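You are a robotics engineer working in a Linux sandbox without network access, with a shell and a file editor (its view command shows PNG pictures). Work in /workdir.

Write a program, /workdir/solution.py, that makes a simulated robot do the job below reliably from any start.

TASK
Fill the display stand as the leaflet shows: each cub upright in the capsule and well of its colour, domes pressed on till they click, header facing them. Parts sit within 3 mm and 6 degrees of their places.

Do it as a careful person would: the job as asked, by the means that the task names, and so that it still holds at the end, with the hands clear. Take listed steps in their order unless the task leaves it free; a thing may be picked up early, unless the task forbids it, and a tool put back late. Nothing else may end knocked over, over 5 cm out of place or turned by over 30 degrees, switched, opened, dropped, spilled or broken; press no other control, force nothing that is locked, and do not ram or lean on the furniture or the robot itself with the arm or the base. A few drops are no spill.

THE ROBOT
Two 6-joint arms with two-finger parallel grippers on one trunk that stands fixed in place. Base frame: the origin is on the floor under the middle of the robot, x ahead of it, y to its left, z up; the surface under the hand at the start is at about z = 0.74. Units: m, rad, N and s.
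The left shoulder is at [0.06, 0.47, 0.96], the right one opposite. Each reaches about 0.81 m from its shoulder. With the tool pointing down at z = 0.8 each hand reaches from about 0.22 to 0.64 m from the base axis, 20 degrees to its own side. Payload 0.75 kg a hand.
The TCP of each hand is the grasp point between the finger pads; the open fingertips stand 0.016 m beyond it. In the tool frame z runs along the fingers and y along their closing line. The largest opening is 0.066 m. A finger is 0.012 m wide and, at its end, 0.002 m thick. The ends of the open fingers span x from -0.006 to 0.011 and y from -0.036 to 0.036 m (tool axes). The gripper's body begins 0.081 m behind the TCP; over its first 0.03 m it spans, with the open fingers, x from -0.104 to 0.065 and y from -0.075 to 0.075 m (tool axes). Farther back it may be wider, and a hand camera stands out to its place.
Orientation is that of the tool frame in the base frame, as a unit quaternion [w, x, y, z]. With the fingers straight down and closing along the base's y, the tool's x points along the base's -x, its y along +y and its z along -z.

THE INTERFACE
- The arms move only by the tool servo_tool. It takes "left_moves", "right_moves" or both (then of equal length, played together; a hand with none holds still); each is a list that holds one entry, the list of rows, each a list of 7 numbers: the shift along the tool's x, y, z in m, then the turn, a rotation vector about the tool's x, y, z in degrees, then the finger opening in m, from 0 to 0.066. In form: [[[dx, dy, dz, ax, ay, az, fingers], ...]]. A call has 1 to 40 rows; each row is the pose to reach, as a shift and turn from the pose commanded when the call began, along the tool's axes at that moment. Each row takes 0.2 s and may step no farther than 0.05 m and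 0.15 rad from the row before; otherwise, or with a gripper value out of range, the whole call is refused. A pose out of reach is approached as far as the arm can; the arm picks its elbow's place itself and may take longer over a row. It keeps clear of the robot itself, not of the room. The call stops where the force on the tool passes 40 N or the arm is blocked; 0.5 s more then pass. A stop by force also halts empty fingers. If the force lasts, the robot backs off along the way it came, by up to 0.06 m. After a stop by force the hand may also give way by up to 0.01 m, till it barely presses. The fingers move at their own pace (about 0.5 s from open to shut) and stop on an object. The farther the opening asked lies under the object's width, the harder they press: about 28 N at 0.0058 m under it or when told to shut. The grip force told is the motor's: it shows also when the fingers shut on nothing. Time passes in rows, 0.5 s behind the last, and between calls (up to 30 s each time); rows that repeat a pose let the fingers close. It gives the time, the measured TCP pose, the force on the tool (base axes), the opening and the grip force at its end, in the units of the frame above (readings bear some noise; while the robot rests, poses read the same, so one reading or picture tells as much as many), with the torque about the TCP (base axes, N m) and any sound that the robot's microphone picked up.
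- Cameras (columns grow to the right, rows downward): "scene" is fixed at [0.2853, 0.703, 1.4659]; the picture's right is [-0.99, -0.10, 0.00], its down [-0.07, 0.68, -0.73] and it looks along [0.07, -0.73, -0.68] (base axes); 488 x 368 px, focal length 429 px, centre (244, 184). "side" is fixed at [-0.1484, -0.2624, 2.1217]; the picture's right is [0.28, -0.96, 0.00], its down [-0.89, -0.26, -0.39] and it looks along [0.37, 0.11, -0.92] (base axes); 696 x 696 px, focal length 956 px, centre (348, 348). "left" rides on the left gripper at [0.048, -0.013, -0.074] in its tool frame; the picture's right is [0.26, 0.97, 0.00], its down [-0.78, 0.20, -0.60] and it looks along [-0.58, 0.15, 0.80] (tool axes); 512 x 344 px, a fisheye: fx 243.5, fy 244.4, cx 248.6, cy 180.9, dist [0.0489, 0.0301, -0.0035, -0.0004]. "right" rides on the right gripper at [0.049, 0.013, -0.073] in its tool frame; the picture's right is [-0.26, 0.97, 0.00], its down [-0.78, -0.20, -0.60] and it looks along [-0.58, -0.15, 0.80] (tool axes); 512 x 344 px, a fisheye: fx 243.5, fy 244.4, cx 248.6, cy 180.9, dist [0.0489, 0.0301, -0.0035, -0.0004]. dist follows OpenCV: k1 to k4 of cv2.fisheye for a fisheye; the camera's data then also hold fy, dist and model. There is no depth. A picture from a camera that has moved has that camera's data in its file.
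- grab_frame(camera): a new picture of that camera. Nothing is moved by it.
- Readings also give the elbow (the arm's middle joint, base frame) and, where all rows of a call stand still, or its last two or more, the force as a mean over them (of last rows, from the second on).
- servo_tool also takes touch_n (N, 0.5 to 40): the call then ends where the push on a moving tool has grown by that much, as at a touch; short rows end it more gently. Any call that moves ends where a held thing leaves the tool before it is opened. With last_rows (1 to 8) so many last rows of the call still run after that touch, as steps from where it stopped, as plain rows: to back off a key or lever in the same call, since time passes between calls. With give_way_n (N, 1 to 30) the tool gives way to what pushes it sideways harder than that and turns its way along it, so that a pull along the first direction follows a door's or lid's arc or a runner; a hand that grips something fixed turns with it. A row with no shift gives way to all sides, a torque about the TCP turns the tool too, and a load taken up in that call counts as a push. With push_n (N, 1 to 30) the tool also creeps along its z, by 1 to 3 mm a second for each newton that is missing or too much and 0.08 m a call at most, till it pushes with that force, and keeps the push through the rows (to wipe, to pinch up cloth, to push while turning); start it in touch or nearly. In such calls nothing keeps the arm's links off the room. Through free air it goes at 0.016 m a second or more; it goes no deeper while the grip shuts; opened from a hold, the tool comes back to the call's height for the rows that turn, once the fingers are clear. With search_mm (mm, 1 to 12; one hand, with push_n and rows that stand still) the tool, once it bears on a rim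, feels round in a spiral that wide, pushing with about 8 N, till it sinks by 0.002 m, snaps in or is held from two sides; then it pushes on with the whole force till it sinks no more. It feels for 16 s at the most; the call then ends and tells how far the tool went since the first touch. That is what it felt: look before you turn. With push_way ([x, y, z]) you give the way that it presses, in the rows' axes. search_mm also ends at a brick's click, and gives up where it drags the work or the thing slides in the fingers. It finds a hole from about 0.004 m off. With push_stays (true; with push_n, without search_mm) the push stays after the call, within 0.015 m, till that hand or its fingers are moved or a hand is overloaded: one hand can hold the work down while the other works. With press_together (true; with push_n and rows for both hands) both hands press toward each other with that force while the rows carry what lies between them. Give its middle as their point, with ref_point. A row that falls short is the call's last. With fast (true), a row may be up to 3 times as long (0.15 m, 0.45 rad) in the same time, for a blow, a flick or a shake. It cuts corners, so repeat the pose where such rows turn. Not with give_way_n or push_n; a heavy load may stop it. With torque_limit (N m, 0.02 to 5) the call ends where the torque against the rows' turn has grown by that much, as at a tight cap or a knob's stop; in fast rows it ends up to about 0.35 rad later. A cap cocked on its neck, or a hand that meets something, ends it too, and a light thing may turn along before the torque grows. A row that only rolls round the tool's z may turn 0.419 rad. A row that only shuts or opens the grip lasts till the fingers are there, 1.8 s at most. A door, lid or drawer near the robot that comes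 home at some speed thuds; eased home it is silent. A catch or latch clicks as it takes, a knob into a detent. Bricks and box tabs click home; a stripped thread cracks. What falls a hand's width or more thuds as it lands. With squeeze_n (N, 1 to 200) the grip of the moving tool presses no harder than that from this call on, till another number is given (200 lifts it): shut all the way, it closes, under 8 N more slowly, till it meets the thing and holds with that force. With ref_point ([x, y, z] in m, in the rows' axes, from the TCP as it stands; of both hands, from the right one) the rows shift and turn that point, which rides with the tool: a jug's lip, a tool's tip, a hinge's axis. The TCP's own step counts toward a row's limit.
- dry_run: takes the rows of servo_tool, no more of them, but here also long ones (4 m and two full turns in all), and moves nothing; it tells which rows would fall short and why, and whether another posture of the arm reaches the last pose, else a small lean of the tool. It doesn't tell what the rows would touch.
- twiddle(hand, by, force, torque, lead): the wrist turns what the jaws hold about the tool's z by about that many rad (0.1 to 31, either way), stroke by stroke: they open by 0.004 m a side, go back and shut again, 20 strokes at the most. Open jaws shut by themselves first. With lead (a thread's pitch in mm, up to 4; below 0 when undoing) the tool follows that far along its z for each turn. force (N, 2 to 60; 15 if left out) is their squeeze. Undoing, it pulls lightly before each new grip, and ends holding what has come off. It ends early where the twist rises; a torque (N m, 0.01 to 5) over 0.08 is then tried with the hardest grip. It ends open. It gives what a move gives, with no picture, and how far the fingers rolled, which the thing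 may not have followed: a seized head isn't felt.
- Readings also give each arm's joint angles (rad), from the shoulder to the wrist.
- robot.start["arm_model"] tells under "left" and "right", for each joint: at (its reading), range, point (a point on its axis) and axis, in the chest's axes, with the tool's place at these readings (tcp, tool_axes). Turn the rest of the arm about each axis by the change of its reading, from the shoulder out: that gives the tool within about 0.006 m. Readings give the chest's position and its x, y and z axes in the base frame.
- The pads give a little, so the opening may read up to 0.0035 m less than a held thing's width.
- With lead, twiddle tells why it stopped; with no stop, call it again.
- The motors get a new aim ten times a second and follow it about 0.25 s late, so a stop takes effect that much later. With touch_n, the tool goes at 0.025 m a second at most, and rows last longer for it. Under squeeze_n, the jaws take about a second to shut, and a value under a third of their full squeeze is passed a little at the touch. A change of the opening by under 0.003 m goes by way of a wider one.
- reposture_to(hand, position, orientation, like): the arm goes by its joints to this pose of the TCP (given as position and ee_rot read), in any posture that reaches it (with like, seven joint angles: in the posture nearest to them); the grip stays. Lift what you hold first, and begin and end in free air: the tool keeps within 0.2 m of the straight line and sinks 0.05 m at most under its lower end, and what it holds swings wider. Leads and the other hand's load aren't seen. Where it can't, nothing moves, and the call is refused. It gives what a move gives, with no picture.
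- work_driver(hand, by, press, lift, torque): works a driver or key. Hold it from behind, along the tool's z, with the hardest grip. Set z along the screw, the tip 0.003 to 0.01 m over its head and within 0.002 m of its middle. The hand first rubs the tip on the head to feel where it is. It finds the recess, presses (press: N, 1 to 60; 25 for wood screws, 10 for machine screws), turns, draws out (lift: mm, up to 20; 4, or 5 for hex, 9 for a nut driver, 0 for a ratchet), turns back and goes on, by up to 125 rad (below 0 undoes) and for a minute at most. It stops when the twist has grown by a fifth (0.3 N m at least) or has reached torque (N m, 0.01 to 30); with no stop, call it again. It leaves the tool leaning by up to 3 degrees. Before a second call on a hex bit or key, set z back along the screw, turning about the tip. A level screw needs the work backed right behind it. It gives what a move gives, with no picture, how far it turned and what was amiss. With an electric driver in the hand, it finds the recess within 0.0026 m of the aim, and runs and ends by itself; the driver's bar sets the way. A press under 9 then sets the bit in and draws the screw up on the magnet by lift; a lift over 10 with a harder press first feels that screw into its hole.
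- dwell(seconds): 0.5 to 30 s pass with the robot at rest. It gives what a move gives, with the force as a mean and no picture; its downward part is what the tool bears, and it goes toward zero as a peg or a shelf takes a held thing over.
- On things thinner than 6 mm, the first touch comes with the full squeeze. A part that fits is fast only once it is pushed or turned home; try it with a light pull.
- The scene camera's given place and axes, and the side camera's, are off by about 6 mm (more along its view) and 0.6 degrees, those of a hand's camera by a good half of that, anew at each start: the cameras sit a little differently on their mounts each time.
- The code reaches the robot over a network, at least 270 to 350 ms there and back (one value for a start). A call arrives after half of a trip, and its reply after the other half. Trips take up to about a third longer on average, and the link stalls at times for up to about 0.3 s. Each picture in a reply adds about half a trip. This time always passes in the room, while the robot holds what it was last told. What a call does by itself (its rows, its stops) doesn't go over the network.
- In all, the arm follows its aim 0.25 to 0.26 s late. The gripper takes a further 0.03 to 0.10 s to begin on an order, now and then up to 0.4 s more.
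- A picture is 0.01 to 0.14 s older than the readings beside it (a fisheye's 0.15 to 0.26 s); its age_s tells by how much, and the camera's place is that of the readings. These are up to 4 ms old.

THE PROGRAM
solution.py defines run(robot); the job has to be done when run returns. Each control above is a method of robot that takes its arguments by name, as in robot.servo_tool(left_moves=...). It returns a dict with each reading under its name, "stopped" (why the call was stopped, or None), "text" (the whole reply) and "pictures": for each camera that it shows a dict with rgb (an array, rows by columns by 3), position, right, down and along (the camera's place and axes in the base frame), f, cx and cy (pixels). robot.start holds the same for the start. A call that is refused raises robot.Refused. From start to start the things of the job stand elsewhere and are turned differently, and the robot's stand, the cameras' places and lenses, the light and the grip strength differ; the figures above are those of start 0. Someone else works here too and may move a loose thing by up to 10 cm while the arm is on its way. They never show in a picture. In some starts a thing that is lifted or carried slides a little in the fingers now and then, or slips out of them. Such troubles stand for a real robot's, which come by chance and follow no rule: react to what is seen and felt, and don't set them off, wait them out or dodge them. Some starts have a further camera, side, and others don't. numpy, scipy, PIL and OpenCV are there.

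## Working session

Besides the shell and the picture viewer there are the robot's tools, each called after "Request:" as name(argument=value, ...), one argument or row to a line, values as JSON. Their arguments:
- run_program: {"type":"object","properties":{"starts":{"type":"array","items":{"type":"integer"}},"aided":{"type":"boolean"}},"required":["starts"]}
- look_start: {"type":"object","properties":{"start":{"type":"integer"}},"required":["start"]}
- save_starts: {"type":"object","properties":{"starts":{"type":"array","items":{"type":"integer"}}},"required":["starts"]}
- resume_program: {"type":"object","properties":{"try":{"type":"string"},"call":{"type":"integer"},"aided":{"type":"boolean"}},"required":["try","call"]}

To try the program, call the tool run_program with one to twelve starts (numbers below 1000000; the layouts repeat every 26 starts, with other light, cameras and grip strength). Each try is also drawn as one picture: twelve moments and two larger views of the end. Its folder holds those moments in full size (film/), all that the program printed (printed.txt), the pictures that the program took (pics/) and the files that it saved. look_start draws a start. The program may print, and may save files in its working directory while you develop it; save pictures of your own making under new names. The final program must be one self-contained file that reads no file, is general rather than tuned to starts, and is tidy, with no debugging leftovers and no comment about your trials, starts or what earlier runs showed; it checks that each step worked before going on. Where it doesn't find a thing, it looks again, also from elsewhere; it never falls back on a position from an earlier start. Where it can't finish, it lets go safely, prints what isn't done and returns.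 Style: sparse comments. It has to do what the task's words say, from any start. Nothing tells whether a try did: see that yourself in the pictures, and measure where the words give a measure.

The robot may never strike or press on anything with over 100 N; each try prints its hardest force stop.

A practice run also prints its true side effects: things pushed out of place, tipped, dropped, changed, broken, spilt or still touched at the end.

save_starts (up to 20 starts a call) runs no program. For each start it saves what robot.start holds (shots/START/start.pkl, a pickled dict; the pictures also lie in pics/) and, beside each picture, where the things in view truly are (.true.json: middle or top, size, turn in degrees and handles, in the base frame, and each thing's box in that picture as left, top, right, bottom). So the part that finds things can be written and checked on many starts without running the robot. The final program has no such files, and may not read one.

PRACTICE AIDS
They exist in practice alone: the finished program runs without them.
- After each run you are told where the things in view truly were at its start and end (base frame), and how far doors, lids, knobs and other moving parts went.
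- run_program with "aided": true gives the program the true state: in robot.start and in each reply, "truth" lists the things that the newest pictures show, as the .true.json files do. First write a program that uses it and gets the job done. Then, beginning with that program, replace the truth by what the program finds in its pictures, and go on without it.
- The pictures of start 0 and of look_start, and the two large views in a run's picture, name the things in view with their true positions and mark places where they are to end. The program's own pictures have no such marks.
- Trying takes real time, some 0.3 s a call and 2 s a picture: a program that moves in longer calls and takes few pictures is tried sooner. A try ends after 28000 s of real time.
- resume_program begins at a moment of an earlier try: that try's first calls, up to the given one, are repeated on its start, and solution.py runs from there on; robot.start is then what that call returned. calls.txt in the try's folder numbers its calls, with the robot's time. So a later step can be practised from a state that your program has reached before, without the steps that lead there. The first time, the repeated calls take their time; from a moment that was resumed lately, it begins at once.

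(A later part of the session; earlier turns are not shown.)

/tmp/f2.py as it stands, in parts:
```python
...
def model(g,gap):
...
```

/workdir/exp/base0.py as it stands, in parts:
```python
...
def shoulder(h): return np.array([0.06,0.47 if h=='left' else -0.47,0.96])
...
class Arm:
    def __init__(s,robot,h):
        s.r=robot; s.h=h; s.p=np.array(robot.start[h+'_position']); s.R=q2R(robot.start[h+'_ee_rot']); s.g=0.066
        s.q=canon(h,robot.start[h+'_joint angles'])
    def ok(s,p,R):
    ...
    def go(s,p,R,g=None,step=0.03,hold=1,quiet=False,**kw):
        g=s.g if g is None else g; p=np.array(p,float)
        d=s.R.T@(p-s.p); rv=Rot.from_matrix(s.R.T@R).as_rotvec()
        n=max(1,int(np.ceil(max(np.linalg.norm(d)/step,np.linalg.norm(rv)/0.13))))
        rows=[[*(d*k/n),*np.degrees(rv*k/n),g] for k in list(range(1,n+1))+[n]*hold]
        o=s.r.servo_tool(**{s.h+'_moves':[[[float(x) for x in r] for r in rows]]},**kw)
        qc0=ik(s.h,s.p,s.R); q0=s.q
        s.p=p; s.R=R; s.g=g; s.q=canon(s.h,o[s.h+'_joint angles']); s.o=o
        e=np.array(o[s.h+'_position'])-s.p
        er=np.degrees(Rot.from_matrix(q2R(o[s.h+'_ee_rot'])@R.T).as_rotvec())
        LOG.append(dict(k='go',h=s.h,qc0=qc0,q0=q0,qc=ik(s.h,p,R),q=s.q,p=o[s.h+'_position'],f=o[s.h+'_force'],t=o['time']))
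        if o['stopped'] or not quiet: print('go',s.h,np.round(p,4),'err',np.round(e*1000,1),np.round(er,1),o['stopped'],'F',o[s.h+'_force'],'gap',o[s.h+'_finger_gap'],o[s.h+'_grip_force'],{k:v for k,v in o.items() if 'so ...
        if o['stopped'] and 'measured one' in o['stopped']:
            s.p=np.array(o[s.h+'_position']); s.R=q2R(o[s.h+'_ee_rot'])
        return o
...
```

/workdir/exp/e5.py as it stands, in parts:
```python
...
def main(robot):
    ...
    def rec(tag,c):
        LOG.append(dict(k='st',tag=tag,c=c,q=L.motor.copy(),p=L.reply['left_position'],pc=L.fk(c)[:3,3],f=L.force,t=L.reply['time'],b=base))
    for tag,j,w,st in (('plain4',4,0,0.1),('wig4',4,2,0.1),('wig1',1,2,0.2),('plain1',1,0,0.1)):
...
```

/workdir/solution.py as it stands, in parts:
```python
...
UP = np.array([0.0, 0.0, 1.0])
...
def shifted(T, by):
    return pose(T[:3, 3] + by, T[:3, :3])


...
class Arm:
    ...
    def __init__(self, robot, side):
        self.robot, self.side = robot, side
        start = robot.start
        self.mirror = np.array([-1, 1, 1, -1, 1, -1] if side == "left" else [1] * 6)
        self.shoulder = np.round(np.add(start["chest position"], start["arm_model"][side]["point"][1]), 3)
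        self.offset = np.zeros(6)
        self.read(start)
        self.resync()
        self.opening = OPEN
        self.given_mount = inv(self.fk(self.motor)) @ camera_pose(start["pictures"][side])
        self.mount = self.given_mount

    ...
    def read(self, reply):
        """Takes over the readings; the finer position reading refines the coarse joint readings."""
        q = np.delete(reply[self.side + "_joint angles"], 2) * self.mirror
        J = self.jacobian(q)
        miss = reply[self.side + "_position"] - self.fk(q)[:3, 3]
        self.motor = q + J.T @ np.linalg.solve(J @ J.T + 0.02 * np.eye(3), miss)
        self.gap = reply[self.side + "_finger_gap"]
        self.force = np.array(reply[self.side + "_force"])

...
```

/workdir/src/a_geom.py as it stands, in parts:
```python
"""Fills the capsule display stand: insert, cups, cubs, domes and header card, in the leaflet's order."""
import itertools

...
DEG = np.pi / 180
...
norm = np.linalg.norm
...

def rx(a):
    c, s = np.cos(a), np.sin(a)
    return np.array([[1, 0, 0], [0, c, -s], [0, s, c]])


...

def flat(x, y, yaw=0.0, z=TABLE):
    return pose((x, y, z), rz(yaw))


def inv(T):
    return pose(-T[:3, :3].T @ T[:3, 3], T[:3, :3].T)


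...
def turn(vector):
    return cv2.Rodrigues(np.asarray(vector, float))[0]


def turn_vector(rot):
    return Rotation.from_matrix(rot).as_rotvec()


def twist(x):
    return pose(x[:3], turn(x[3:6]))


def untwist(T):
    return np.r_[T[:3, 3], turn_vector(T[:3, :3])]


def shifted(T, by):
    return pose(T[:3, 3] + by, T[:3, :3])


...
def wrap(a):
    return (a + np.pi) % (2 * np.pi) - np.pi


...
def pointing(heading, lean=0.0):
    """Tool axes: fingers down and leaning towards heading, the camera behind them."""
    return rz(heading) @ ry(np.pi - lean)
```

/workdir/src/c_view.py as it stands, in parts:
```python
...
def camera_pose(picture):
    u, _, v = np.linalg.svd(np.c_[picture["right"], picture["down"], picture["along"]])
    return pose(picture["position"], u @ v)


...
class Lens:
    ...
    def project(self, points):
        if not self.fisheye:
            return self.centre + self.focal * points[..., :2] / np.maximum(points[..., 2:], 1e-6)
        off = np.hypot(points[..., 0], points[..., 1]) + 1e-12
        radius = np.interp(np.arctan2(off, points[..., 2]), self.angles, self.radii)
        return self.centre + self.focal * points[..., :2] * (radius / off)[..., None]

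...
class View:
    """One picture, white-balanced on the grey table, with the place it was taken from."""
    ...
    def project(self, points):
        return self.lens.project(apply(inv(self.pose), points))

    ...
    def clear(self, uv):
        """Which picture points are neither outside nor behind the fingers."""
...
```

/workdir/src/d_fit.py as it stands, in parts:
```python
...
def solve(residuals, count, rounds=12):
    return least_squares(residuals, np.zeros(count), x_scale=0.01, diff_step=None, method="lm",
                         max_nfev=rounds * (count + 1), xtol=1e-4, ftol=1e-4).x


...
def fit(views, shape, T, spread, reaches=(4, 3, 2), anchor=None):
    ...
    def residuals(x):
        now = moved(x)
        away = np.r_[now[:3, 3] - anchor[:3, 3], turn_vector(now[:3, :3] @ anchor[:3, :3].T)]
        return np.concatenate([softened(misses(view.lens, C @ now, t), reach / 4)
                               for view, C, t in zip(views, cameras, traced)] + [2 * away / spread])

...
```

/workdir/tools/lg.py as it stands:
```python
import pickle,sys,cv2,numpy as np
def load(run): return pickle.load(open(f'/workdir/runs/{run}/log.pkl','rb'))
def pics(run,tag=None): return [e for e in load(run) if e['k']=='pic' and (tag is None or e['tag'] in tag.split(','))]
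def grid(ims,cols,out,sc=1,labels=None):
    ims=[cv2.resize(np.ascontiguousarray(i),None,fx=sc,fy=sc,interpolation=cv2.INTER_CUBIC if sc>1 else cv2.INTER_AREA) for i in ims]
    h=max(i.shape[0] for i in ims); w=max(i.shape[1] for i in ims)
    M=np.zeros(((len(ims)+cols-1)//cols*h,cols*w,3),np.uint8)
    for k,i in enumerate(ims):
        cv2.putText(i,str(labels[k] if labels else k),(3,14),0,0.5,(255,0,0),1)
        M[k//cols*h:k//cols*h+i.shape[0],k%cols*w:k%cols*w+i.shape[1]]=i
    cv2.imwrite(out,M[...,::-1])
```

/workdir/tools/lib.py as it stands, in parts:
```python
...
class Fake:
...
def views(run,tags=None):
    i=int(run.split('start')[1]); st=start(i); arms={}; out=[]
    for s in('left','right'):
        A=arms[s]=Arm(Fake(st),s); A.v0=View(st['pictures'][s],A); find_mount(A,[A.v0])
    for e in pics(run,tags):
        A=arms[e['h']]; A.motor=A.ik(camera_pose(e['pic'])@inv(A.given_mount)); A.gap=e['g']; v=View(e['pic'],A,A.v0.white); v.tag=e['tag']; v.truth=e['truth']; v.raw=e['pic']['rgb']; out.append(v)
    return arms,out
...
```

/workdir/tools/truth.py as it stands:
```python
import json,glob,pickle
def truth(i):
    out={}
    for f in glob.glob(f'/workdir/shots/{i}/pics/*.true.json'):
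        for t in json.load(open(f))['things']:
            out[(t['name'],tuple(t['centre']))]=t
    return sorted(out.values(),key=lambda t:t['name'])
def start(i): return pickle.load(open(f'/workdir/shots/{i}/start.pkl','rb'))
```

View /workdir/v/a.png

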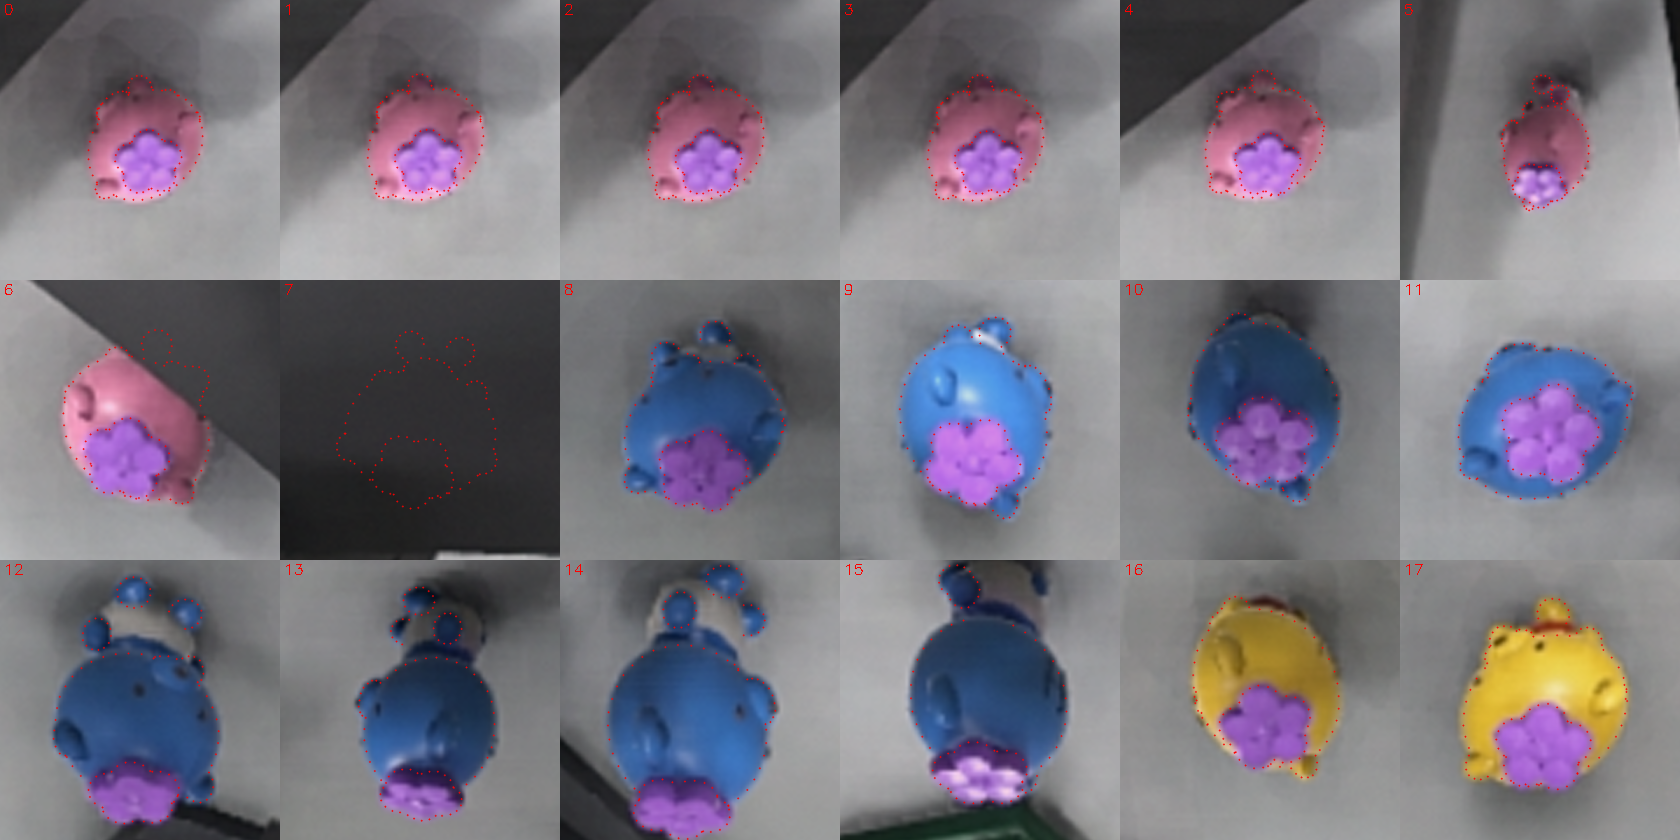

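```bash
cd /workdir; export OMP_NUM_THREADS=1
cp src/b_arm.py exp/b_arm_old.py
cat > src/b_arm.py <<'EOF'


# ---------------------------------------------------------------- arms

UPPER_ARM, ELBOW_BEND = np.hypot(0.3, 0.05955), np.arctan2(0.05955, 0.3)
FOREARM, HAND = 0.3, 0.1998
OPEN = 0.066
JOINT_LOW = np.array([-2.0, -1.6, 0.55, -1.9, 0.3, -2.95])
JOINT_HIGH = np.array([2.0, 1.16, 2.8, 1.9, 2.1, 2.95])


class Arm:
    """One arm. True joint angles are the motors' plus an offset; the left ones are mirrored to share one model."""

    def __init__(self, robot, side):
        self.robot, self.side, self.sign = robot, side, 1 if side == "left" else -1
        start = robot.start
        self.mirror = np.array([-self.sign, 1, 1, -self.sign, 1, -self.sign])
        self.shoulder = np.round(np.add(start["chest position"], start["arm_model"][side]["point"][1]), 3)
        self.offset, self.opening = np.zeros(6), OPEN
        self.read(start)
        self.command = self.fk(self.motor)
        self.mount = self.given_mount = inv(self.command) @ camera_pose(start["pictures"][side])

    def fk(self, q):
        upper = rz(q[0]) @ ry(q[1] + ELBOW_BEND)
        fore = rz(q[0]) @ ry(q[1] + q[2])
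        rot = fore @ rz(q[3]) @ ry(q[4]) @ rz(q[5])
        return pose(self.shoulder + upper[:, 2] * UPPER_ARM + fore[:, 2] * FOREARM + rot[:, 2] * HAND, rot)

    def ik(self, T):
        """Joint angles for one pose or many; the arm is stretched towards those out of reach."""
        w = T[..., :3, 3] - T[..., :3, 2] * HAND - self.shoulder
        far = np.clip(norm(w, axis=-1), 0.02, UPPER_ARM + FOREARM - 1e-9)
        swing = np.arctan2(w[..., 1], w[..., 0])
        lift = np.arctan2(np.hypot(w[..., 0], w[..., 1]), w[..., 2])
        lift = lift - np.arccos((UPPER_ARM ** 2 + far ** 2 - FOREARM ** 2) / (2 * UPPER_ARM * far))
        bend = np.pi - np.arccos((UPPER_ARM ** 2 + FOREARM ** 2 - far ** 2) / (2 * UPPER_ARM * FOREARM))
        m = np.swapaxes(rz(swing) @ ry(lift + bend), -1, -2) @ T[..., :3, :3]
        return np.stack([swing, lift - ELBOW_BEND, bend + ELBOW_BEND, np.arctan2(m[..., 1, 2], m[..., 0, 2]),
                         np.arccos(np.clip(m[..., 2, 2], -1, 1)), np.arctan2(m[..., 2, 1], -m[..., 2, 0])], -1)

    def slack(self, T):
        """The least angle between a joint and its working limit at a pose."""
        motor = self.ik(T) - self.offset
        return np.minimum(motor - JOINT_LOW, JOINT_HIGH - motor).min(-1)

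    def bearing(self, point):
        return np.arctan2(point[..., 1] - self.shoulder[1], point[..., 0] - self.shoulder[0])

    def read(self, reply):
        """Takes over the readings; the finer position reading refines the coarse joint readings."""
        q = np.delete(reply[self.side + "_joint angles"], 2) * self.mirror
        here = self.fk(q)[:3, 3]
        J = np.array([self.fk(q + 1e-5 * e)[:3, 3] - here for e in np.eye(6)]).T / 1e-5
        self.motor = q + J.T @ np.linalg.solve(J @ J.T + 0.002 * np.eye(3), reply[self.side + "_position"] - here)
        self.gap, self.force = reply[self.side + "_finger_gap"], np.array(reply[self.side + "_force"])
        self.reply = reply

    @property
    def tcp(self):
        return self.fk(self.motor + self.offset)

    def as_read(self, T):
        return self.fk(self.ik(T) - self.offset)

    def send(self, commands, opening=None, **options):
        """Plays commanded poses as rows. False if the robot stopped on the way."""
        self.opening = self.opening if opening is None else float(np.clip(opening, 0, OPEN))
        commands = list(commands)
        while commands:
            rows, last = [], np.zeros(6)
            while len(rows) < min(40, len(commands)) and norm(last[3:]) < 2.4:
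                k = len(rows)
                x = untwist(inv(self.command) @ commands[k])
                if norm(x[:3] - last[:3]) > 0.048 or norm(x[3:] - last[3:]) > 0.145:
                    commands.insert(k, self.command @ twist((x + last) / 2))
                    continue
                rows.append([*x[:3].tolist(), *np.degrees(x[3:]).tolist(), self.opening])
                last = x
            self.read(self.robot.servo_tool(**{self.side + "_moves": [rows]}, **options))
            self.command, commands = commands[len(rows) - 1], commands[len(rows):]
            if self.reply["stopped"]:
                self.command = self.fk(self.motor)
                return False
        return True

    def polar(self, T):
        """A pose as the wrist's distance and bearing from the shoulder, height, relative heading and lean."""
        wrist = T[:3, 3] - T[:3, 2] * HAND
        heading = np.arctan2(-T[0, 1], T[1, 1])
        lean = np.arctan2(T[:3, 2] @ rz(heading)[:, 0], -T[2, 2])
        return np.array([norm((wrist - self.shoulder)[:2]), self.bearing(wrist), T[2, 3],
                         wrap(heading - self.bearing(wrist)), lean])

    def from_polar(self, polar):
        far, bearing, z, heading, lean = np.moveaxis(polar, -1, 0)
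        rot = pointing(bearing + heading, lean)
        p = self.shoulder + far[..., None] * rz(bearing)[..., 0] + rot[..., 2] * HAND
        p[..., 2] = z
        return pose(p, rot)

    def sweep(self, stations, step=0.035):
        """Poses through polar stations, a row apart, easing in and out."""
        stations = np.array(stations)
        s = np.linspace(0, len(stations) - 1, 20 * len(stations))
        fine = np.array([np.interp(s, range(len(stations)), column) for column in stations.T]).T
        poses = self.from_polar(fine)
        change = np.maximum(norm(np.diff(poses[:, :3, 3], axis=0), axis=1),
                            0.2 * norm(np.diff(poses[:, :3, :3], axis=0), axis=(1, 2)))
        along = np.r_[0, np.cumsum(change + 1e-9)]
        s = np.linspace(0, 1, int(1.3 * along[-1] / step) + 3)[1:]
        s = (0.6 * s * s * (3 - 2 * s) + 0.4 * s) * along[-1]
        return self.from_polar(np.array([np.interp(s, along, column) for column in fine.T]).T)

    def follow(self, poses, opening=None):
        return self.send([self.as_read(T) for T in poses] + [self.as_read(poses[-1])], opening)

    def nudge(self, shift, spin=(0, 0, 0), step=0.008, **options):
        """Moves the command by a shift and a turn in base axes."""
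        count = int(max(norm(shift), 0.2 * norm(spin)) / step) + 1
        p, rot = self.command[:3, 3], self.command[:3, :3]
        shares = np.minimum(np.arange(1, count + 2) / count, 1)
        return self.send([pose(p + s * np.array(shift), turn(s * np.array(spin)) @ rot) for s in shares], **options)

    def miss(self, goal):
        """The shift and the turn that would take the hand to a pose."""
        goal, here = self.as_read(goal), self.fk(self.motor)
        return goal[:3, 3] - here[:3, 3], turn_vector(goal[:3, :3] @ here[:3, :3].T)

    def grip(self, opening, **options):
        return self.send([self.command] * 3, opening, **options)
EOF
python3 - <<'EOF'
import re
s=open('/workdir/src/a_geom.py').read()
a=s.index('def rx(a)'); b=s.index('def flat(')
s=s[:a]+'''def about(axis, angle):
    """Rotations about a base axis, for one angle or many."""
    i, j = (axis + 1) % 3, (axis + 2) % 3
    rot = np.zeros(np.shape(angle) + (3, 3))
    rot[..., axis, axis] = 1
    rot[..., i, i] = rot[..., j, j] = np.cos(angle)
    rot[..., j, i], rot[..., i, j] = np.sin(angle), -np.sin(angle)
    return rot


rx, ry, rz = (functools.partial(about, axis) for axis in range(3))


def pose(p=(0, 0, 0), rot=np.eye(3)):
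    T = np.zeros(np.broadcast_shapes(np.shape(p)[:-1], rot.shape[:-2]) + (4, 4))
    T[..., :3, :3], T[..., :3, 3], T[..., 3, 3] = rot, p, 1
    return T


'''+s[b:]
s=s.replace('import itertools','import functools\nimport itertools').replace("return pose(T[:3, 3] + by, T[:3, :3])","return pose(T[..., :3, 3] + by, T[..., :3, :3])")
open('/workdir/src/a_geom.py','w').write(s)
s=open('/workdir/src/d_fit.py').read()
s=s.replace('[2 * away / spread]','[0.7 * away / spread]').replace(' diff_step=None,','')
open('/workdir/src/d_fit.py','w').write(s)
EOF
cat > exp/log_stub.py <<'EOF'


import pickle
LOG=[]
def save(): pickle.dump(LOG,open('log.pkl','wb'))
def snap(A,tag='',cam=None):
    o=A.robot.grab_frame(camera=cam or A.side); A.read(o)
    LOG.append(dict(k='pic',h=A.side,cam=cam or A.side,q=A.motor,tag=tag,pic=o['pictures'][cam or A.side],g=A.gap,truth=o.get('truth')))
def run(robot):
    LOG.append(dict(k='start',start=robot.start))
    try: main(robot)
    finally: save()
EOF
cat > /tmp/g1.py <<'EOF'
exec(open('/workdir/tools/lib.py').read())
st=start(0); cov=0
X,Y=np.meshgrid(np.arange(.85,.15,-.01),np.arange(.7,-.65,-.01),indexing='ij'); P=np.stack([X,Y,0*X+.76],-1)
SURVEY=[(0.26,0.50,1.03,0,0),(0.40,0.48,1.05,10,5),(0.52,0.36,1.07,-20,15),(0.46,0.30,1.04,-95,10),(0.42,0.10,1.07,-15,20),(0.36,0.12,1.04,-130,0),(0.24,0.08,1.0,0,0),(0.28,0.22,1.0,-60,20),(0.30,0.10,1.02,45,0)]
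for s in('left','right'):
    A=Arm(Fake(st),s); v=View(st['pictures'][s],A)
    for x,y,z,h,l in SURVEY:
        T=pose((x,y*A.sign,z),pointing(h*A.sign*DEG,l*DEG)); v.motor=A.ik(T); cov=cov+v.clear(v.project(P))*(norm(P-v.pose[:3,3],axis=-1)<.55)
        if s=='left': print(np.degrees(v.motor).round(),A.slack(T).round(2),abs(A.from_polar(A.polar(T))-T).max()<1e-9)
for r in cov[::4,::3]: print(''.join('%x'%min(c,15) for c in r))
EOF
python3 /tmp/g1.py
```

```text
[  9. -30. 124.  -0.  86.   9.] 0.6 True
[  1.  -7. 100.   1.  82.  -9.] 0.67 True
[-13.  12.  73.  -2.  79.   7.] 0.71 True
[-19.  13.  78. -10.  87.  77.] 0.58 True
[-50.  21.  62.  12.  81. -35.] 0.53 True
[-49.  21.  65.  -0.  94.  81.] 0.46 True
[-65.  14.  83.   0.  83. -65.] 0.65 True
[-46. -16. 121.  -6.  56.  17.] 0.67 True
[ -57.   16.   76.    0.   88. -102.] 0.57 True
000000001111222110000000000000111222111000000
000001101112222222110000000011222222211011100
000111111112222222211000001112222222211111111
011222222222222333222244431222333222232222222
122222222222344444334664466433444443222222222
222222222324445555466667666555555444422222222
2233333334454566778789acca8888776655443333333
2333333335466777888889ceeb8998987766444333333
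1333333344656778898aaadeedaa98988775664433333
2222222334544577779aabceecaaa8777654453322222
122222222444456777879abedba787777654444222222
11222222332445576567689a996776566554423322222
112222224412355578998789987899865542124422222
222222223333355788877698977778866533333312222
222221122222235588886666666688875522222221122
222111122222234677876766676678776322222221111
211111122222234456676766666876644422222221111
111111011122244445666444434666444432221110111
```

```bash
cd /workdir; export OMP_NUM_THREADS=1
cat > exp/e6.py <<'EOF'
SURVEY=[(0.26,0.50,1.03,0,0),(0.40,0.48,1.05,10,5),(0.54,0.40,1.07,-20,20),(0.46,0.30,1.04,-95,10),(0.44,0.10,1.07,-15,20),(0.36,0.12,1.04,-130,0),(0.24,0.08,1.0,0,0),(0.28,0.22,1.0,-60,20),(0.30,0.10,1.02,45,0)]
def go(A,T): return A.follow(A.sweep([A.polar(A.tcp),A.polar(T)]))
def park(A): go(A,pose((0.26,0.52*A.sign,1.03),pointing(0.)))
def main(robot):
    arms=[Arm(robot,'left'),Arm(robot,'right')]
    for A in arms: park(A)
    snap(A,'park','scene')
    if 'side' in robot.start['pictures']: snap(A,'park','side')
    for A in arms:
        for x,y,z,h,l in SURVEY:
            if not go(A,pose((x,y*A.sign,z),pointing(h*A.sign*DEG,l*DEG))): print('stop',A.reply['text'][:200])
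            snap(A,'survey')
        park(A)
    if FINE:
      for A in arms:
        for x,y,h,l in ((0.3,0.3,0,0),(0.42,0.0,-20,5),(0.45,-0.05,-60,35),(0.25,0.1,50,10)):
            G=pose((x,y*A.sign,0.89),pointing(h*A.sign*DEG,l*DEG))
            go(A,shifted(G,0.09*UP)); go(A,shifted(G,0.05*UP))
            def rec(tag,goal): 
                d,r=A.miss(goal); LOG.append(dict(k='fine',tag=tag,d=d@rz(A.bearing(goal[:3,3])),r=r@rz(A.bearing(goal[:3,3])),f=A.force)); return d,r
            d,r=rec('hover',shifted(G,0.05*UP)); A.nudge(d-0.02*UP,r)
            d,r=rec('30',shifted(G,0.03*UP)); A.nudge(d-0.015*UP)
            d,r=rec('15',shifted(G,0.015*UP)); A.nudge(d-0.007*UP)
            d,r=rec('8',shifted(G,0.008*UP)); A.nudge(d-0.004*UP)
            d,r=rec('4',shifted(G,0.004*UP)); A.nudge(d-0.004*UP)
            for i in range(3): d,r=rec('0',G); A.nudge(d)
            rec('0',G); A.grip(0.03); rec('grip',G); A.grip(OPEN); rec('open',G); A.nudge(0.05*UP); rec('up',shifted(G,0.05*UP))
        park(A)
EOF
cat > build.sh <<'EOF'
#!/bin/bash
# usage: build.sh [extra files appended]
cd /workdir; cat src/*.py "$@" > solution.py
EOF
chmod +x build.sh; echo "FINE=True" > /tmp/flag.py; ./build.sh exp/log_stub.py exp/e6.py /tmp/flag.py
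```

```text
(no output)
```

Request:
run_program(
  starts=[0,24],
  aided=true,
)

```text
start 0: the program crashed; ended at 9 s after 3 calls; force stops 0; side effects: none; picture: runs/011_start0/film.png
truly, at the start (base frame, m): display stand middle [0.499, -0.067, 0.759], turned -19.0 degrees; well insert middle [0.317, -0.052, 0.747], turned -81.0 degrees; header card middle [0.597, 0.255, 0.801], turned -64.0 degrees; pink capsule cup middle [0.548, -0.2, 0.751], turned -144.0 degrees; pink cub middle [0.327, 0.148, 0.758], turned -54.0 degrees; blue capsule cup middle [0.381, -0.489, 0.751], turned -74.0 degrees; blue cub middle [0.501, 0.056, 0.758], turned 168.0 degrees; yellow capsule cup middle [0.599, -0.467, 0.751], turned 86.0 degrees; yellow cub middle [0.379, 0.318, 0.75], turned 78.0 degrees; capsule dome middle [0.263, -0.267, 0.755], turned 142.0 degrees; capsule dome middle [0.43, -0.331, 0.759], turned 171.0 degrees; capsule dome middle [0.516, -0.388, 0.759], turned -90.0 degrees; capsule tray middle [0.44, -0.35, 0.748], turned -90.0 degrees; cub tray middle [0.454, 0.213, 0.748], turned -103.0 degrees
truly, at the end (base frame, m): display stand middle [0.499, -0.067, 0.759], turned -19.0 degrees; well insert middle [0.317, -0.052, 0.747], turned -81.0 degrees; header card middle [0.597, 0.255, 0.801], turned -64.0 degrees; pink capsule cup middle [0.548, -0.2, 0.751], turned -144.0 degrees; pink cub middle [0.327, 0.148, 0.758], turned -54.0 degrees; blue capsule cup middle [0.381, -0.489, 0.751], turned -74.0 degrees; blue cub middle [0.501, 0.056, 0.758], turned 168.0 degrees; yellow capsule cup middle [0.599, -0.467, 0.751], turned 86.0 degrees; yellow cub middle [0.379, 0.318, 0.75], turned 78.0 degrees; capsule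 dome middle [0.263, -0.267, 0.755], turned 142.0 degrees; capsule dome middle [0.43, -0.331, 0.759], turned 171.0 degrees; capsule dome middle [0.516, -0.388, 0.759], turned -90.0 degrees; road wheel middle [0.405, 0.599, 0.751], turned -90.0 degrees; collar middle [0.404, 0.658, 0.75], turned -90.0 degrees; drive gear middle [0.472, 0.595, 0.757], turned 30.0 degrees; gear tray middle [0.44, 0.655, 0.748], turned -90.0 degrees
Traceback (most recent call last):
  File "solution.py", line 533, in run
    try: main(robot)
         ~~~~^^^^^^^
  File "solution.py", line 541, in main
    snap(A,'park','scene')
    ~~~~^^^^^^^^^^^^^^^^^^
  File "solution.py", line 529, in snap
    o=A.robot.grab_frame(camera=cam or A.side); A.read(o)
                                                ~~~~~~^^^
  File "solution.py", line 146, in read
    q = np.delete(reply[self.side + "_joint angles"], 2) * self.mirror
                  ~~~~~^^^^^^^^^^^^^^^^^^^^^^^^^^^^^
KeyError: 'right_joint angles'

start 24: the program crashed; ended at 10 s after 3 calls; force stops 0; side effects: none; picture: runs/011_start24/film.png
truly, at the start (base frame, m): display stand middle [0.438, -0.004, 0.759], turned -88.0 degrees; well insert middle [0.302, 0.024, 0.747], turned -80.0 degrees; header card middle [0.638, 0.28, 0.801], turned -81.0 degrees; pink capsule cup middle [0.457, -0.198, 0.751], turned -26.0 degrees; pink cub middle [0.548, -0.026, 0.758], turned 146.0 degrees; blue capsule cup middle [0.329, -0.163, 0.751], turned 103.0 degrees; blue cub middle [0.297, 0.341, 0.758], turned -76.0 degrees; yellow capsule cup middle [0.297, -0.284, 0.751], turned 97.0 degrees; yellow cub middle [0.545, 0.115, 0.758], turned 142.0 degrees; capsule dome middle [0.376, -0.354, 0.759], turned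 -98.0 degrees; capsule dome middle [0.587, -0.109, 0.755], turned 154.0 degrees; capsule dome middle [0.49, -0.38, 0.759], turned -101.0 degrees; cub tray middle [0.394, 0.298, 0.748], turned -65.0 degrees; capsule tray middle [0.456, -0.326, 0.748], turned -98.0 degrees; card holder middle [0.637, 0.28, 0.752], turned -81.0 degrees
truly, at the end (base frame, m): display stand middle [0.438, -0.004, 0.759], turned -88.0 degrees; well insert middle [0.302, 0.024, 0.747], turned -80.0 degrees; header card middle [0.638, 0.28, 0.801], turned -81.0 degrees; pink capsule cup middle [0.457, -0.198, 0.751], turned -26.0 degrees; pink cub middle [0.548, -0.026, 0.758], turned 146.0 degrees; blue capsule cup middle [0.329, -0.163, 0.751], turned 103.0 degrees; blue cub middle [0.297, 0.341, 0.758], turned -76.0 degrees; yellow capsule cup middle [0.297, -0.284, 0.751], turned 97.0 degrees; yellow cub middle [0.545, 0.115, 0.758], turned 142.0 degrees; capsule dome middle [0.376, -0.354, 0.759], turned -98.0 degrees; capsule dome middle [0.587, -0.109, 0.755], turned 154.0 degrees; capsule dome middle [0.49, -0.38, 0.759], turned -101.0 degrees; road wheel middle [0.405, 0.649, 0.751], turned -90.0 degrees; collar middle [0.404, 0.708, 0.75], turned -90.0 degrees; drive gear middle [0.472, 0.645, 0.757], turned 30.0 degrees; cub tray middle [0.394, 0.298, 0.748], turned -65.0 degrees
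Traceback (most recent call last):
  File "solution.py", line 533, in run
    try: main(robot)
         ~~~~^^^^^^^
  File "solution.py", line 541, in main
    snap(A,'park','scene')
    ~~~~^^^^^^^^^^^^^^^^^^
  File "solution.py", line 529, in snap
    o=A.robot.grab_frame(camera=cam or A.side); A.read(o)
                                                ~~~~~~^^^
  File "solution.py", line 146, in read
    q = np.delete(reply[self.side + "_joint angles"], 2) * self.mirror
                  ~~~~~^^^^^^^^^^^^^^^^^^^^^^^^^^^^^
KeyError: 'right_joint angles'
```

```bash
cd /workdir; sed -i 's/; A.read(o)//' exp/log_stub.py; ./build.sh exp/log_stub.py exp/e6.py /tmp/flag.py
```

```text
(no output)
```

Request:
run_program(
  starts=[0,24],
  aided=true,
)

```text
start 0: the program ran to its end; ended at 289 s after 148 calls; force stops 0; side effects: none; picture: runs/012_start0/film.png
truly, at the start (base frame, m): display stand middle [0.499, -0.067, 0.759], turned -19.0 degrees; well insert middle [0.317, -0.052, 0.747], turned -81.0 degrees; header card middle [0.597, 0.255, 0.801], turned -64.0 degrees; pink capsule cup middle [0.548, -0.2, 0.751], turned -144.0 degrees; pink cub middle [0.327, 0.148, 0.758], turned -54.0 degrees; blue capsule cup middle [0.381, -0.489, 0.751], turned -74.0 degrees; blue cub middle [0.501, 0.056, 0.758], turned 168.0 degrees; yellow capsule cup middle [0.599, -0.467, 0.751], turned 86.0 degrees; yellow cub middle [0.379, 0.318, 0.75], turned 78.0 degrees; capsule dome middle [0.263, -0.267, 0.755], turned 142.0 degrees; capsule dome middle [0.43, -0.331, 0.759], turned 171.0 degrees; capsule dome middle [0.516, -0.388, 0.759], turned -90.0 degrees; capsule tray middle [0.44, -0.35, 0.748], turned -90.0 degrees; cub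 tray middle [0.454, 0.213, 0.748], turned -103.0 degrees
truly, at the end (base frame, m): display stand middle [0.499, -0.067, 0.759], turned -19.0 degrees; well insert middle [0.317, -0.052, 0.747], turned -81.0 degrees; header card middle [0.597, 0.255, 0.801], turned -64.0 degrees; pink capsule cup middle [0.548, -0.2, 0.751], turned -144.0 degrees; pink cub middle [0.327, 0.148, 0.758], turned -54.0 degrees; blue capsule cup middle [0.381, -0.489, 0.751], turned -74.0 degrees; blue cub middle [0.501, 0.056, 0.758], turned 168.0 degrees; yellow capsule cup middle [0.599, -0.467, 0.751], turned 86.0 degrees; yellow cub middle [0.379, 0.318, 0.75], turned 78.0 degrees; capsule dome middle [0.263, -0.267, 0.755], turned 142.0 degrees; capsule dome middle [0.43, -0.331, 0.759], turned 171.0 degrees; capsule dome middle [0.516, -0.388, 0.759], turned -90.0 degrees; road wheel middle [0.405, 0.599, 0.751], turned -90.0 degrees; drive gear middle [0.472, 0.595, 0.757], turned 30.0 degrees; gear tray middle [0.44, 0.655, 0.748], turned -90.0 degrees; double gear middle [0.475, 0.655, 0.75], turned -50.0 degrees

start 24: the program ran to its end; ended at 285 s after 148 calls; force stops 0; side effects: none; picture: runs/012_start24/film.png
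truly, at the start (base frame, m): display stand middle [0.438, -0.004, 0.759], turned -88.0 degrees; well insert middle [0.302, 0.024, 0.747], turned -80.0 degrees; header card middle [0.638, 0.28, 0.801], turned -81.0 degrees; pink capsule cup middle [0.457, -0.198, 0.751], turned -26.0 degrees; pink cub middle [0.548, -0.026, 0.758], turned 146.0 degrees; blue capsule cup middle [0.329, -0.163, 0.751], turned 103.0 degrees; blue cub middle [0.297, 0.341, 0.758], turned -76.0 degrees; yellow capsule cup middle [0.297, -0.284, 0.751], turned 97.0 degrees; yellow cub middle [0.545, 0.115, 0.758], turned 142.0 degrees; capsule dome middle [0.376, -0.354, 0.759], turned -98.0 degrees; capsule dome middle [0.587, -0.109, 0.755], turned 154.0 degrees; capsule dome middle [0.49, -0.38, 0.759], turned -101.0 degrees; cub tray middle [0.394, 0.298, 0.748], turned -65.0 degrees; capsule tray middle [0.456, -0.326, 0.748], turned -98.0 degrees; card holder middle [0.637, 0.28, 0.752], turned -81.0 degrees
truly, at the end (base frame, m): display stand middle [0.438, -0.004, 0.759], turned -88.0 degrees; well insert middle [0.302, 0.024, 0.747], turned -80.0 degrees; header card middle [0.638, 0.28, 0.801], turned -81.0 degrees; pink capsule cup middle [0.457, -0.198, 0.751], turned -26.0 degrees; pink cub middle [0.548, -0.026, 0.758], turned 146.0 degrees; blue capsule cup middle [0.329, -0.163, 0.751], turned 103.0 degrees; blue cub middle [0.297, 0.341, 0.758], turned -76.0 degrees; yellow capsule cup middle [0.297, -0.284, 0.751], turned 97.0 degrees; yellow cub middle [0.545, 0.115, 0.758], turned 142.0 degrees; capsule dome middle [0.376, -0.354, 0.759], turned -98.0 degrees; capsule dome middle [0.587, -0.109, 0.755], turned 154.0 degrees; capsule dome middle [0.49, -0.38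, 0.759], turned -101.0 degrees; road wheel middle [0.405, 0.649, 0.751], turned -90.0 degrees; collar middle [0.404, 0.708, 0.75], turned -90.0 degrees; drive gear middle [0.472, 0.645, 0.757], turned 30.0 degrees; cub tray middle [0.394, 0.298, 0.748], turned -65.0 degrees
```

```bash
cd /workdir; export OMP_NUM_THREADS=1; python3 -c "
exec(open('/workdir/tools/lib.py').read())
E=[e for r in ('012_start0','012_start24') for e in load(r) if e['k']=='fine']
D=np.array([np.r_[e['d']*1000,np.degrees(e['r'])] for e in E]).reshape(-1,12,6)
for k in range(12): print(E[k]['tag'],'mean',D[:,k].mean(0).round(1),'sd',D[:,k].std(0).round(1),'max',abs(D[:,k]).max(0).round(1))
for d in D[:3]: print(d[:,:3].T.round(1))
"
```

```text
hover mean [0.  2.1 2.7 0.1 0.4 0.2] sd [1.9 3.7 7.9 0.3 0.4 0.3] max [ 3.1  8.8 16.7  0.8  1.   0.9]
30 mean [ 0.1  1.1  4.3  0.  -0.3  0.2] sd [0.9 1.8 6.8 0.1 0.7 0.2] max [ 2.3  5.  17.4  0.2  1.6  0.6]
15 mean [-0.3  0.1 -1.   0.  -0.2  0.1] sd [0.7 0.8 1.5 0.1 0.7 0.2] max [1.4 1.8 4.2 0.3 1.7 0.5]
8 mean [-0.2 -0.1 -0.3 -0.  -0.2  0.1] sd [0.7 0.9 2.5 0.1 0.7 0.3] max [2.2 2.  9.1 0.3 1.8 0.5]
4 mean [ 0.2 -0.2  0.7 -0.  -0.3  0.1] sd [0.4 0.9 3.7 0.1 0.8 0.3] max [ 1.   2.5 14.3  0.3  1.8  0.5]
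0 mean [-0.1 -0.3 -0.2 -0.  -0.2  0.1] sd [0.5 0.9 1.1 0.1 0.7 0.3] max [1.1 2.  4.  0.4 1.7 0.6]
0 mean [ 0.3 -0.3  0.7 -0.  -0.3  0.1] sd [0.6 0.6 1.7 0.1 0.7 0.3] max [1.3 1.6 5.1 0.3 1.9 0.6]
0 mean [ 0.7 -0.2  1.1 -0.  -0.4  0. ] sd [0.8 0.5 3.  0.2 0.7 0.3] max [2.6 1.3 8.  0.4 1.9 0.5]
0 mean [ 0.8 -0.2 -0.3 -0.  -0.4  0. ] sd [1.1 0.5 5.5 0.1 0.5 0.3] max [ 2.6  1.2 15.7  0.3  1.6  0.5]
grip mean [ 0.8  0.  -0.2  0.1 -0.5 -0. ] sd [1.4 0.7 5.3 0.2 0.4 0.3] max [ 2.9  1.4 15.7  0.5  1.6  0.6]
open mean [ 0.9 -0.  -0.2  0.  -0.5  0. ] sd [1.3 0.9 5.4 0.2 0.4 0.3] max [ 3.   2.  15.7  0.6  1.6  0.6]
up mean [ 3.1  0.  11.6  0.  -1.5  0.1] sd [2.7 1.1 7.5 0.3 0.7 0.2] max [ 6.6  1.9 23.7  0.6  2.4  0.5]
[[-0.5 -0.1 -1.1 -1.  -0.7 -0.3  1.   1.2  2.   2.1  2.1  6.6]
 [-1.5  1.2  1.3  1.2  0.8 -0.2 -0.3 -0.3 -0.2 -0.1 -0.1 -0.9]
 [-4.2 -0.  -0.2 -0.1  1.4 -0.6  0.6  0.9  0.9  0.9  0.8  6.5]]
[[ -1.2   0.3   0.7   0.2   0.4  -1.1   1.    1.6  -1.6  -2.9  -1.3  -0.8]
 [ -0.9  -0.6   0.2   0.5   0.5   0.6   0.4   0.6   0.4   0.1  -0.6  -0.5]
 [ -7.4  16.6   1.8   1.6  -2.5   0.8   2.1  -2.7 -10.9  -8.3  -8.6  23.7]]
[[-1.1  0.6  0.1 -0.1 -0.  -0.2 -0.6  0.7  1.3  1.8  3.   4.1]
 [ 1.6  1.4 -0.1 -0.2 -0.4 -0.6 -0.8 -0.7 -0.6  0.2 -0.4  0.8]
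 [16.7  2.1 -4.2  1.2  0.   0.2  0.4  2.8  3.3  3.6  4.6 21.6]]
```

```bash
cd /workdir; export OMP_NUM_THREADS=1; ls runs/012_start0; sed -n 55,72p runs/012_start0/calls.txt | cut -c1-330; python3 -c "
exec(open('/workdir/tools/lib.py').read())
E=[e for r in ('012_start0','012_start24') for e in load(r) if e['k']=='fine']
D=np.array([np.r_[e['d']*1000,np.degrees(e['r'])] for e in E]).reshape(-1,12,6)
for d in D: print(d[:,2].T.round(1))
print(D[1].T.round(1)); print(np.array([e['f'] for e in E[12:24]]).T)
"
```

```text
calls.txt
film
film.png
log.pkl
pics
printed.txt
solution.py
55 123.0 s servo_tool
56 127.1 s servo_tool
57 128.8 s servo_tool
58 130.6 s servo_tool
59 131.9 s servo_tool
60 133.1 s servo_tool
61 134.4 s servo_tool
62 135.7 s servo_tool
63 136.9 s servo_tool
64 138.3 s servo_tool
65 139.6 s servo_tool
66 141.2 s servo_tool
67 142.9 s servo_tool
68 144.7 s servo_tool
69 148.1 s servo_tool
70 149.5 s servo_tool
71 150.8 s servo_tool
72 152.4 s servo_tool
[-4.2 -0.  -0.2 -0.1  1.4 -0.6  0.6  0.9  0.9  0.9  0.8  6.5]
[ -7.4  16.6   1.8   1.6  -2.5   0.8   2.1  -2.7 -10.9  -8.3  -8.6  23.7]
[16.7  2.1 -4.2  1.2  0.   0.2  0.4  2.8  3.3  3.6  4.6 21.6]
[15.7  1.5 -1.1  0.1 -0.3 -0.6  1.   1.4  1.3  1.4  1.5 11.4]
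[-5.   1.5 -0.4 -0.7  0.7  0.6  1.   1.   2.3  2.2  2.1  6.5]
[-5.2 17.4 -3.4 -9.1 14.3 -4.  -5.1  6.5 -5.5 -5.6 -5.5  1.9]
[ 8.1  3.3 -2.6  1.9 -1.2 -0.5  1.2  2.3  3.2  2.9  3.1 21.7]
[ 7.3  0.7 -1.1 -0.3  1.3 -0.5  1.4  1.5  1.3  1.   0.9 11.5]
[-3.8  0.6 -0.7  0.2 -0.3  0.3  0.4  0.6  0.6  0.8  0.9  7.6]
[-3.  15.3  0.7 -0.5 -0.1  0.5  0.2 -8.   7.2  7.7  7.4 -1.3]
[ 4.8 -5.6 -0.2 -0.5  1.1  1.4  2.8  3.4  1.5 -0.6 -1.1 17.3]
[-0.2  0.4 -0.4  0.2 -0.4 -0.2  1.3  1.5  1.3  1.5  1.5 11.3]
[-4.1 -0.3  0.  -0.1  0.3 -0.2  0.5  0.7  0.8  0.8  0.9  8.1]
[ -0.2  12.5  -2.6   2.2  -2.   -0.8   3.1   3.  -15.7 -15.7 -15.7   4.1]
[12.4  2.6 -1.7 -1.6 -0.6  0.2  0.7  2.2  2.8  2.9  3.  22.5]
[11.6 -0.4  0.4  0.1  0.   0.1  0.3  0.6  0.9  1.   1.2 11.8]
[[ -1.2   0.3   0.7   0.2   0.4  -1.1   1.    1.6  -1.6  -2.9  -1.3  -0.8]
 [ -0.9  -0.6   0.2   0.5   0.5   0.6   0.4   0.6   0.4   0.1  -0.6  -0.5]
 [ -7.4  16.6   1.8   1.6  -2.5   0.8   2.1  -2.7 -10.9  -8.3  -8.6  23.7]
 [  0.3   0.1   0.1   0.1   0.1   0.    0.    0.    0.    0.   -0.2  -0.2]
 [  0.6  -1.6  -1.7  -1.8  -1.8  -1.7  -1.9  -1.9  -0.9  -0.7  -1.1  -2.1]
 [ -0.1   0.    0.1   0.2   0.2   0.3   0.3   0.3   0.2   0.2   0.1   0. ]]
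[[  0.   14.2   7.7  15.4   4.1  14.1  16.6  -5.2 -14.1   1.3 -12.4   1.7]
 [  0.4 -17.9  -7.8 -20.9  -4.8 -19.6 -23.    7.5  19.2  -1.7  16.3  -2.4]
 [  3.7   1.2  -0.7   0.9  -1.2   0.9   1.4  -4.5  -3.4   0.4  -3.1  -3.7]]
```

```bash
cd /workdir; export OMP_NUM_THREADS=1; python3 -c "
exec(open('/workdir/tools/lib.py').read())
for r in ('009_start20','010_start20'):
  E=[e for e in load(r) if e['k']=='st']
  import collections; print(r,collections.Counter(e['tag'] for e in E))
for t in ('plain4','wig4','plain1'):
  print(t)
  for e in E:
    if e['tag']==t: print(np.degrees(e['c']-E[0]['b']).round(2)[[1,4]],np.degrees(e['q']-E[0]['b']).round(2),((np.array(e['p'])-e['pc'])*1000).round(1),e['f'])
print(np.degrees(E[0]['b']))
"
```

```text
009_start20 Counter({'x2': 24, 'x0': 24, 'j1': 16, 'j2': 16, 'j4': 16, 'hold': 5})
010_start20 Counter({'plain4': 16, 'wig4': 16, 'wig1': 16, 'plain1': 16})
plain4
[0.  0.1] [-0.44 -0.51 -0.48  0.12  0.23 -0.23] [-0.7 -4.2  6.4] [ 0.6 -2.3  4.7]
[0.  0.2] [-0.4  -0.52 -0.33  0.13  0.22 -0.23] [-0.7 -3.7  5.8] [ 1.1 -3.1  3.2]
[0.  0.3] [-0.36 -0.5  -0.3   0.1   0.23 -0.23] [-0.5 -3.7  5.5] [ 0.7 -2.3  3.1]
[0.  0.4] [-0.37 -0.51 -0.26  0.1   0.38 -0.11] [-0.8 -3.4  5.4] [-2.1  0.8  2.7]
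[0.  0.5] [-0.36 -0.47 -0.26  0.11  0.42 -0.11] [-0.6 -3.5  5. ] [-1.4  0.6  1.6]
[0.  0.6] [-0.34 -0.49 -0.2   0.11  0.39 -0.11] [-0.3 -3.5  4.8] [ 2.4 -3.2  3. ]
[0.  0.7] [-0.32 -0.42 -0.21  0.12  0.75 -0.11] [-0.7 -2.6  4.4] [-1.4  0.8  2.4]
[0.  0.8] [-0.31 -0.41 -0.2   0.12  0.75 -0.11] [-0.5 -2.8  4.2] [-0.8  0.6  1.7]
[0.  0.9] [-0.3  -0.41 -0.14  0.13  0.71 -0.11] [-0.3 -2.9  3.9] [ 3.2 -5.   2.5]
[0. 1.] [-0.28 -0.4  -0.11  0.14  1.01 -0.11] [-0.7 -2.   3.7] [-2.   2.2  1. ]
[0.  1.1] [-0.25 -0.39 -0.1   0.1   1.01 -0.11] [-0.5 -2.2  3.6] [-1.7  1.2  1.4]
[0.  1.2] [-0.24 -0.4  -0.07  0.11  1.04 -0.11] [-0.4 -2.2  3.5] [-2.2  0.3  0.2]
[0.  1.3] [-0.24 -0.38 -0.06  0.11  1.04 -0.11] [-0.2 -2.4  3.3] [-0.6 -0.1  0.5]
[0.  1.4] [-0.22 -0.37 -0.07  0.11  1.55 -0.11] [-0.9 -1.2  3.3] [-2.4  3.  -0.2]
[0.  1.5] [-0.21 -0.35 -0.08  0.12  1.59 -0.11] [-0.6 -1.3  3.1] [-3.1  1.7  1.1]
[0.  1.6] [-0.21 -0.33 -0.1   0.12  1.59  0.  ] [-0.3 -1.6  3. ] [-2.8  1.9  0.3]
wig4
[0.  1.7] [-0.18 -0.33 -0.07  0.19  1.6   0.29] [ 0.1 -1.5  2.9] [ 0.3 -0.8  0.9]
[0.  1.8] [-0.2  -0.32 -0.06  0.12  1.61  0.29] [-0.  -1.9  2.8] [ 0.5 -0.7  1.8]
[0.  1.9] [-0.2  -0.3  -0.06  0.18  2.24  0.29] [-1.  -0.2  2.7] [-4.   6.3  0.6]
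[0. 2.] [-0.23 -0.29 -0.05  0.11  1.83  0.29] [-0.4 -1.9  2.5] [ 0.5 -1.2  0.9]
[0.  2.1] [-0.2  -0.3  -0.    0.18  1.96  0.4 ] [-0.2 -1.4  2.4] [ 0.5 -0.3  0.6]
[0.  2.2] [-0.17 -0.3   0.02  0.17  1.98  0.46] [ 0.  -1.4  2.2] [ 0.  -0.6  1.4]
[0.  2.3] [-0.17 -0.29  0.02  0.11  2.09  0.29] [-0.2 -1.4  2.1] [ 0.2 -1.   0.2]
[0.  2.4] [-0.14 -0.3   0.01  0.18  2.31  0.46] [ 0.1 -0.9  2.3] [-0.2 -0.7  0.4]
[0.  2.5] [-0.16 -0.31  0.04  0.    2.51  0.4 ] [-0.8 -0.9  2.3] [-2.9  3.8  0.6]
[0.  2.6] [-0.14 -0.29  0.03  0.18  2.78  0.4 ] [-0.6 -0.1  2.2] [-3.3  3.8  0. ]
[0.  2.7] [-0.14 -0.27  0.01  0.13  2.76  0.4 ] [-0.4 -0.6  2. ] [-3.7  5.  -0.5]
[0.  2.8] [-0.12 -0.23 -0.06  0.19  2.94  0.46] [-0.1 -0.3  2.1] [-3.4  3.9  0.7]
[0.  2.9] [-0.13 -0.21 -0.1   0.02  3.13  0.4 ] [-0.7 -0.6  2.1] [-2.9  3.9  0.1]
[0. 3.] [-0.12 -0.22 -0.06  0.19  2.93  0.29] [ 0.3 -0.9  2. ] [0.  0.  0.3]
[0.  3.1] [-0.13 -0.21 -0.07  0.13  3.04  0.4 ] [ 0.  -1.1  2. ] [-0.5 -0.1  0.6]
[0.  3.2] [-0.12 -0.24 -0.01  0.19  3.12  0.46] [ 0.2 -0.7  1.9] [-0.3 -0.9 -0.4]
plain1
[3.3 3.2] [-0.03  2.76  0.01  0.18  2.93  0.29] [ 1.4 -1.3  4.1] [ 2.  -1.5  1.5]
[3.4 3.2] [-0.01  2.79  0.07  0.19  2.8   0.29] [ 1.7 -1.3  4.3] [ 1.9 -3.6  3.1]
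[3.5 3.2] [-0.    2.8   0.09  0.19  2.93  0.29] [ 1.6 -1.   4.9] [-2.6  2.1  1.7]
[3.6 3.2] [0.01 2.88 0.11 0.2  2.93 0.29] [ 1.6 -0.8  5. ] [-1.   2.7  3.3]
[3.7 3.2] [0.01 2.9  0.14 0.2  2.83 0.29] [ 1.8 -1.1  5.5] [-0.8  0.5  2.5]
[3.8 3.2] [0.02 3.04 0.13 0.2  2.81 0.29] [ 1.9 -1.2  5.2] [-0.4  0.7  2.8]
[3.9 3.2] [0.05 3.08 0.12 0.16 2.84 0.29] [ 1.9 -1.1  5.7] [-0.9  0.8  3.3]
[4.  3.2] [0.04 3.18 0.18 0.16 2.75 0.29] [ 2.  -1.2  5.4] [-0.2  0.5  3.2]
[4.1 3.2] [0.04 3.31 0.2  0.16 2.73 0.29] [ 1.9 -1.1  5.1] [0.2 1.4 4.3]
[4.2 3.2] [0.03 3.35 0.22 0.16 2.73 0.29] [ 1.8 -1.2  5.3] [-1.3  2.2  2.2]
[4.3 3.2] [0.05 3.43 0.23 0.17 2.75 0.29] [ 1.9 -1.   5.5] [-0.3 -0.5  3.5]
[4.4 3.2] [0.05 3.82 0.26 0.16 3.35 0.29] [0.2 1.3 3.5] [-5.   5.7  1.8]
[4.5 3.2] [0.05 4.   0.2  0.17 3.33 0.29] [0.4 1.  3.2] [-4.3  5.5  2. ]
[4.6 3.2] [0.06 3.98 0.21 0.17 3.06 0.29] [1.1 0.3 3.9] [-0.3 -0.4  3.4]
[4.7 3.2] [0.06 4.   0.2  0.17 3.04 0.29] [ 1.2 -0.   4.5] [0.8 0.1 3. ]
[4.8 3.2] [0.06 4.01 0.24 0.17 2.84 0.29] [ 1.7 -0.5  5. ] [0.1 0.6 4.2]
[-52.663  27.2    87.276   0.     66.174 -52.483]
```

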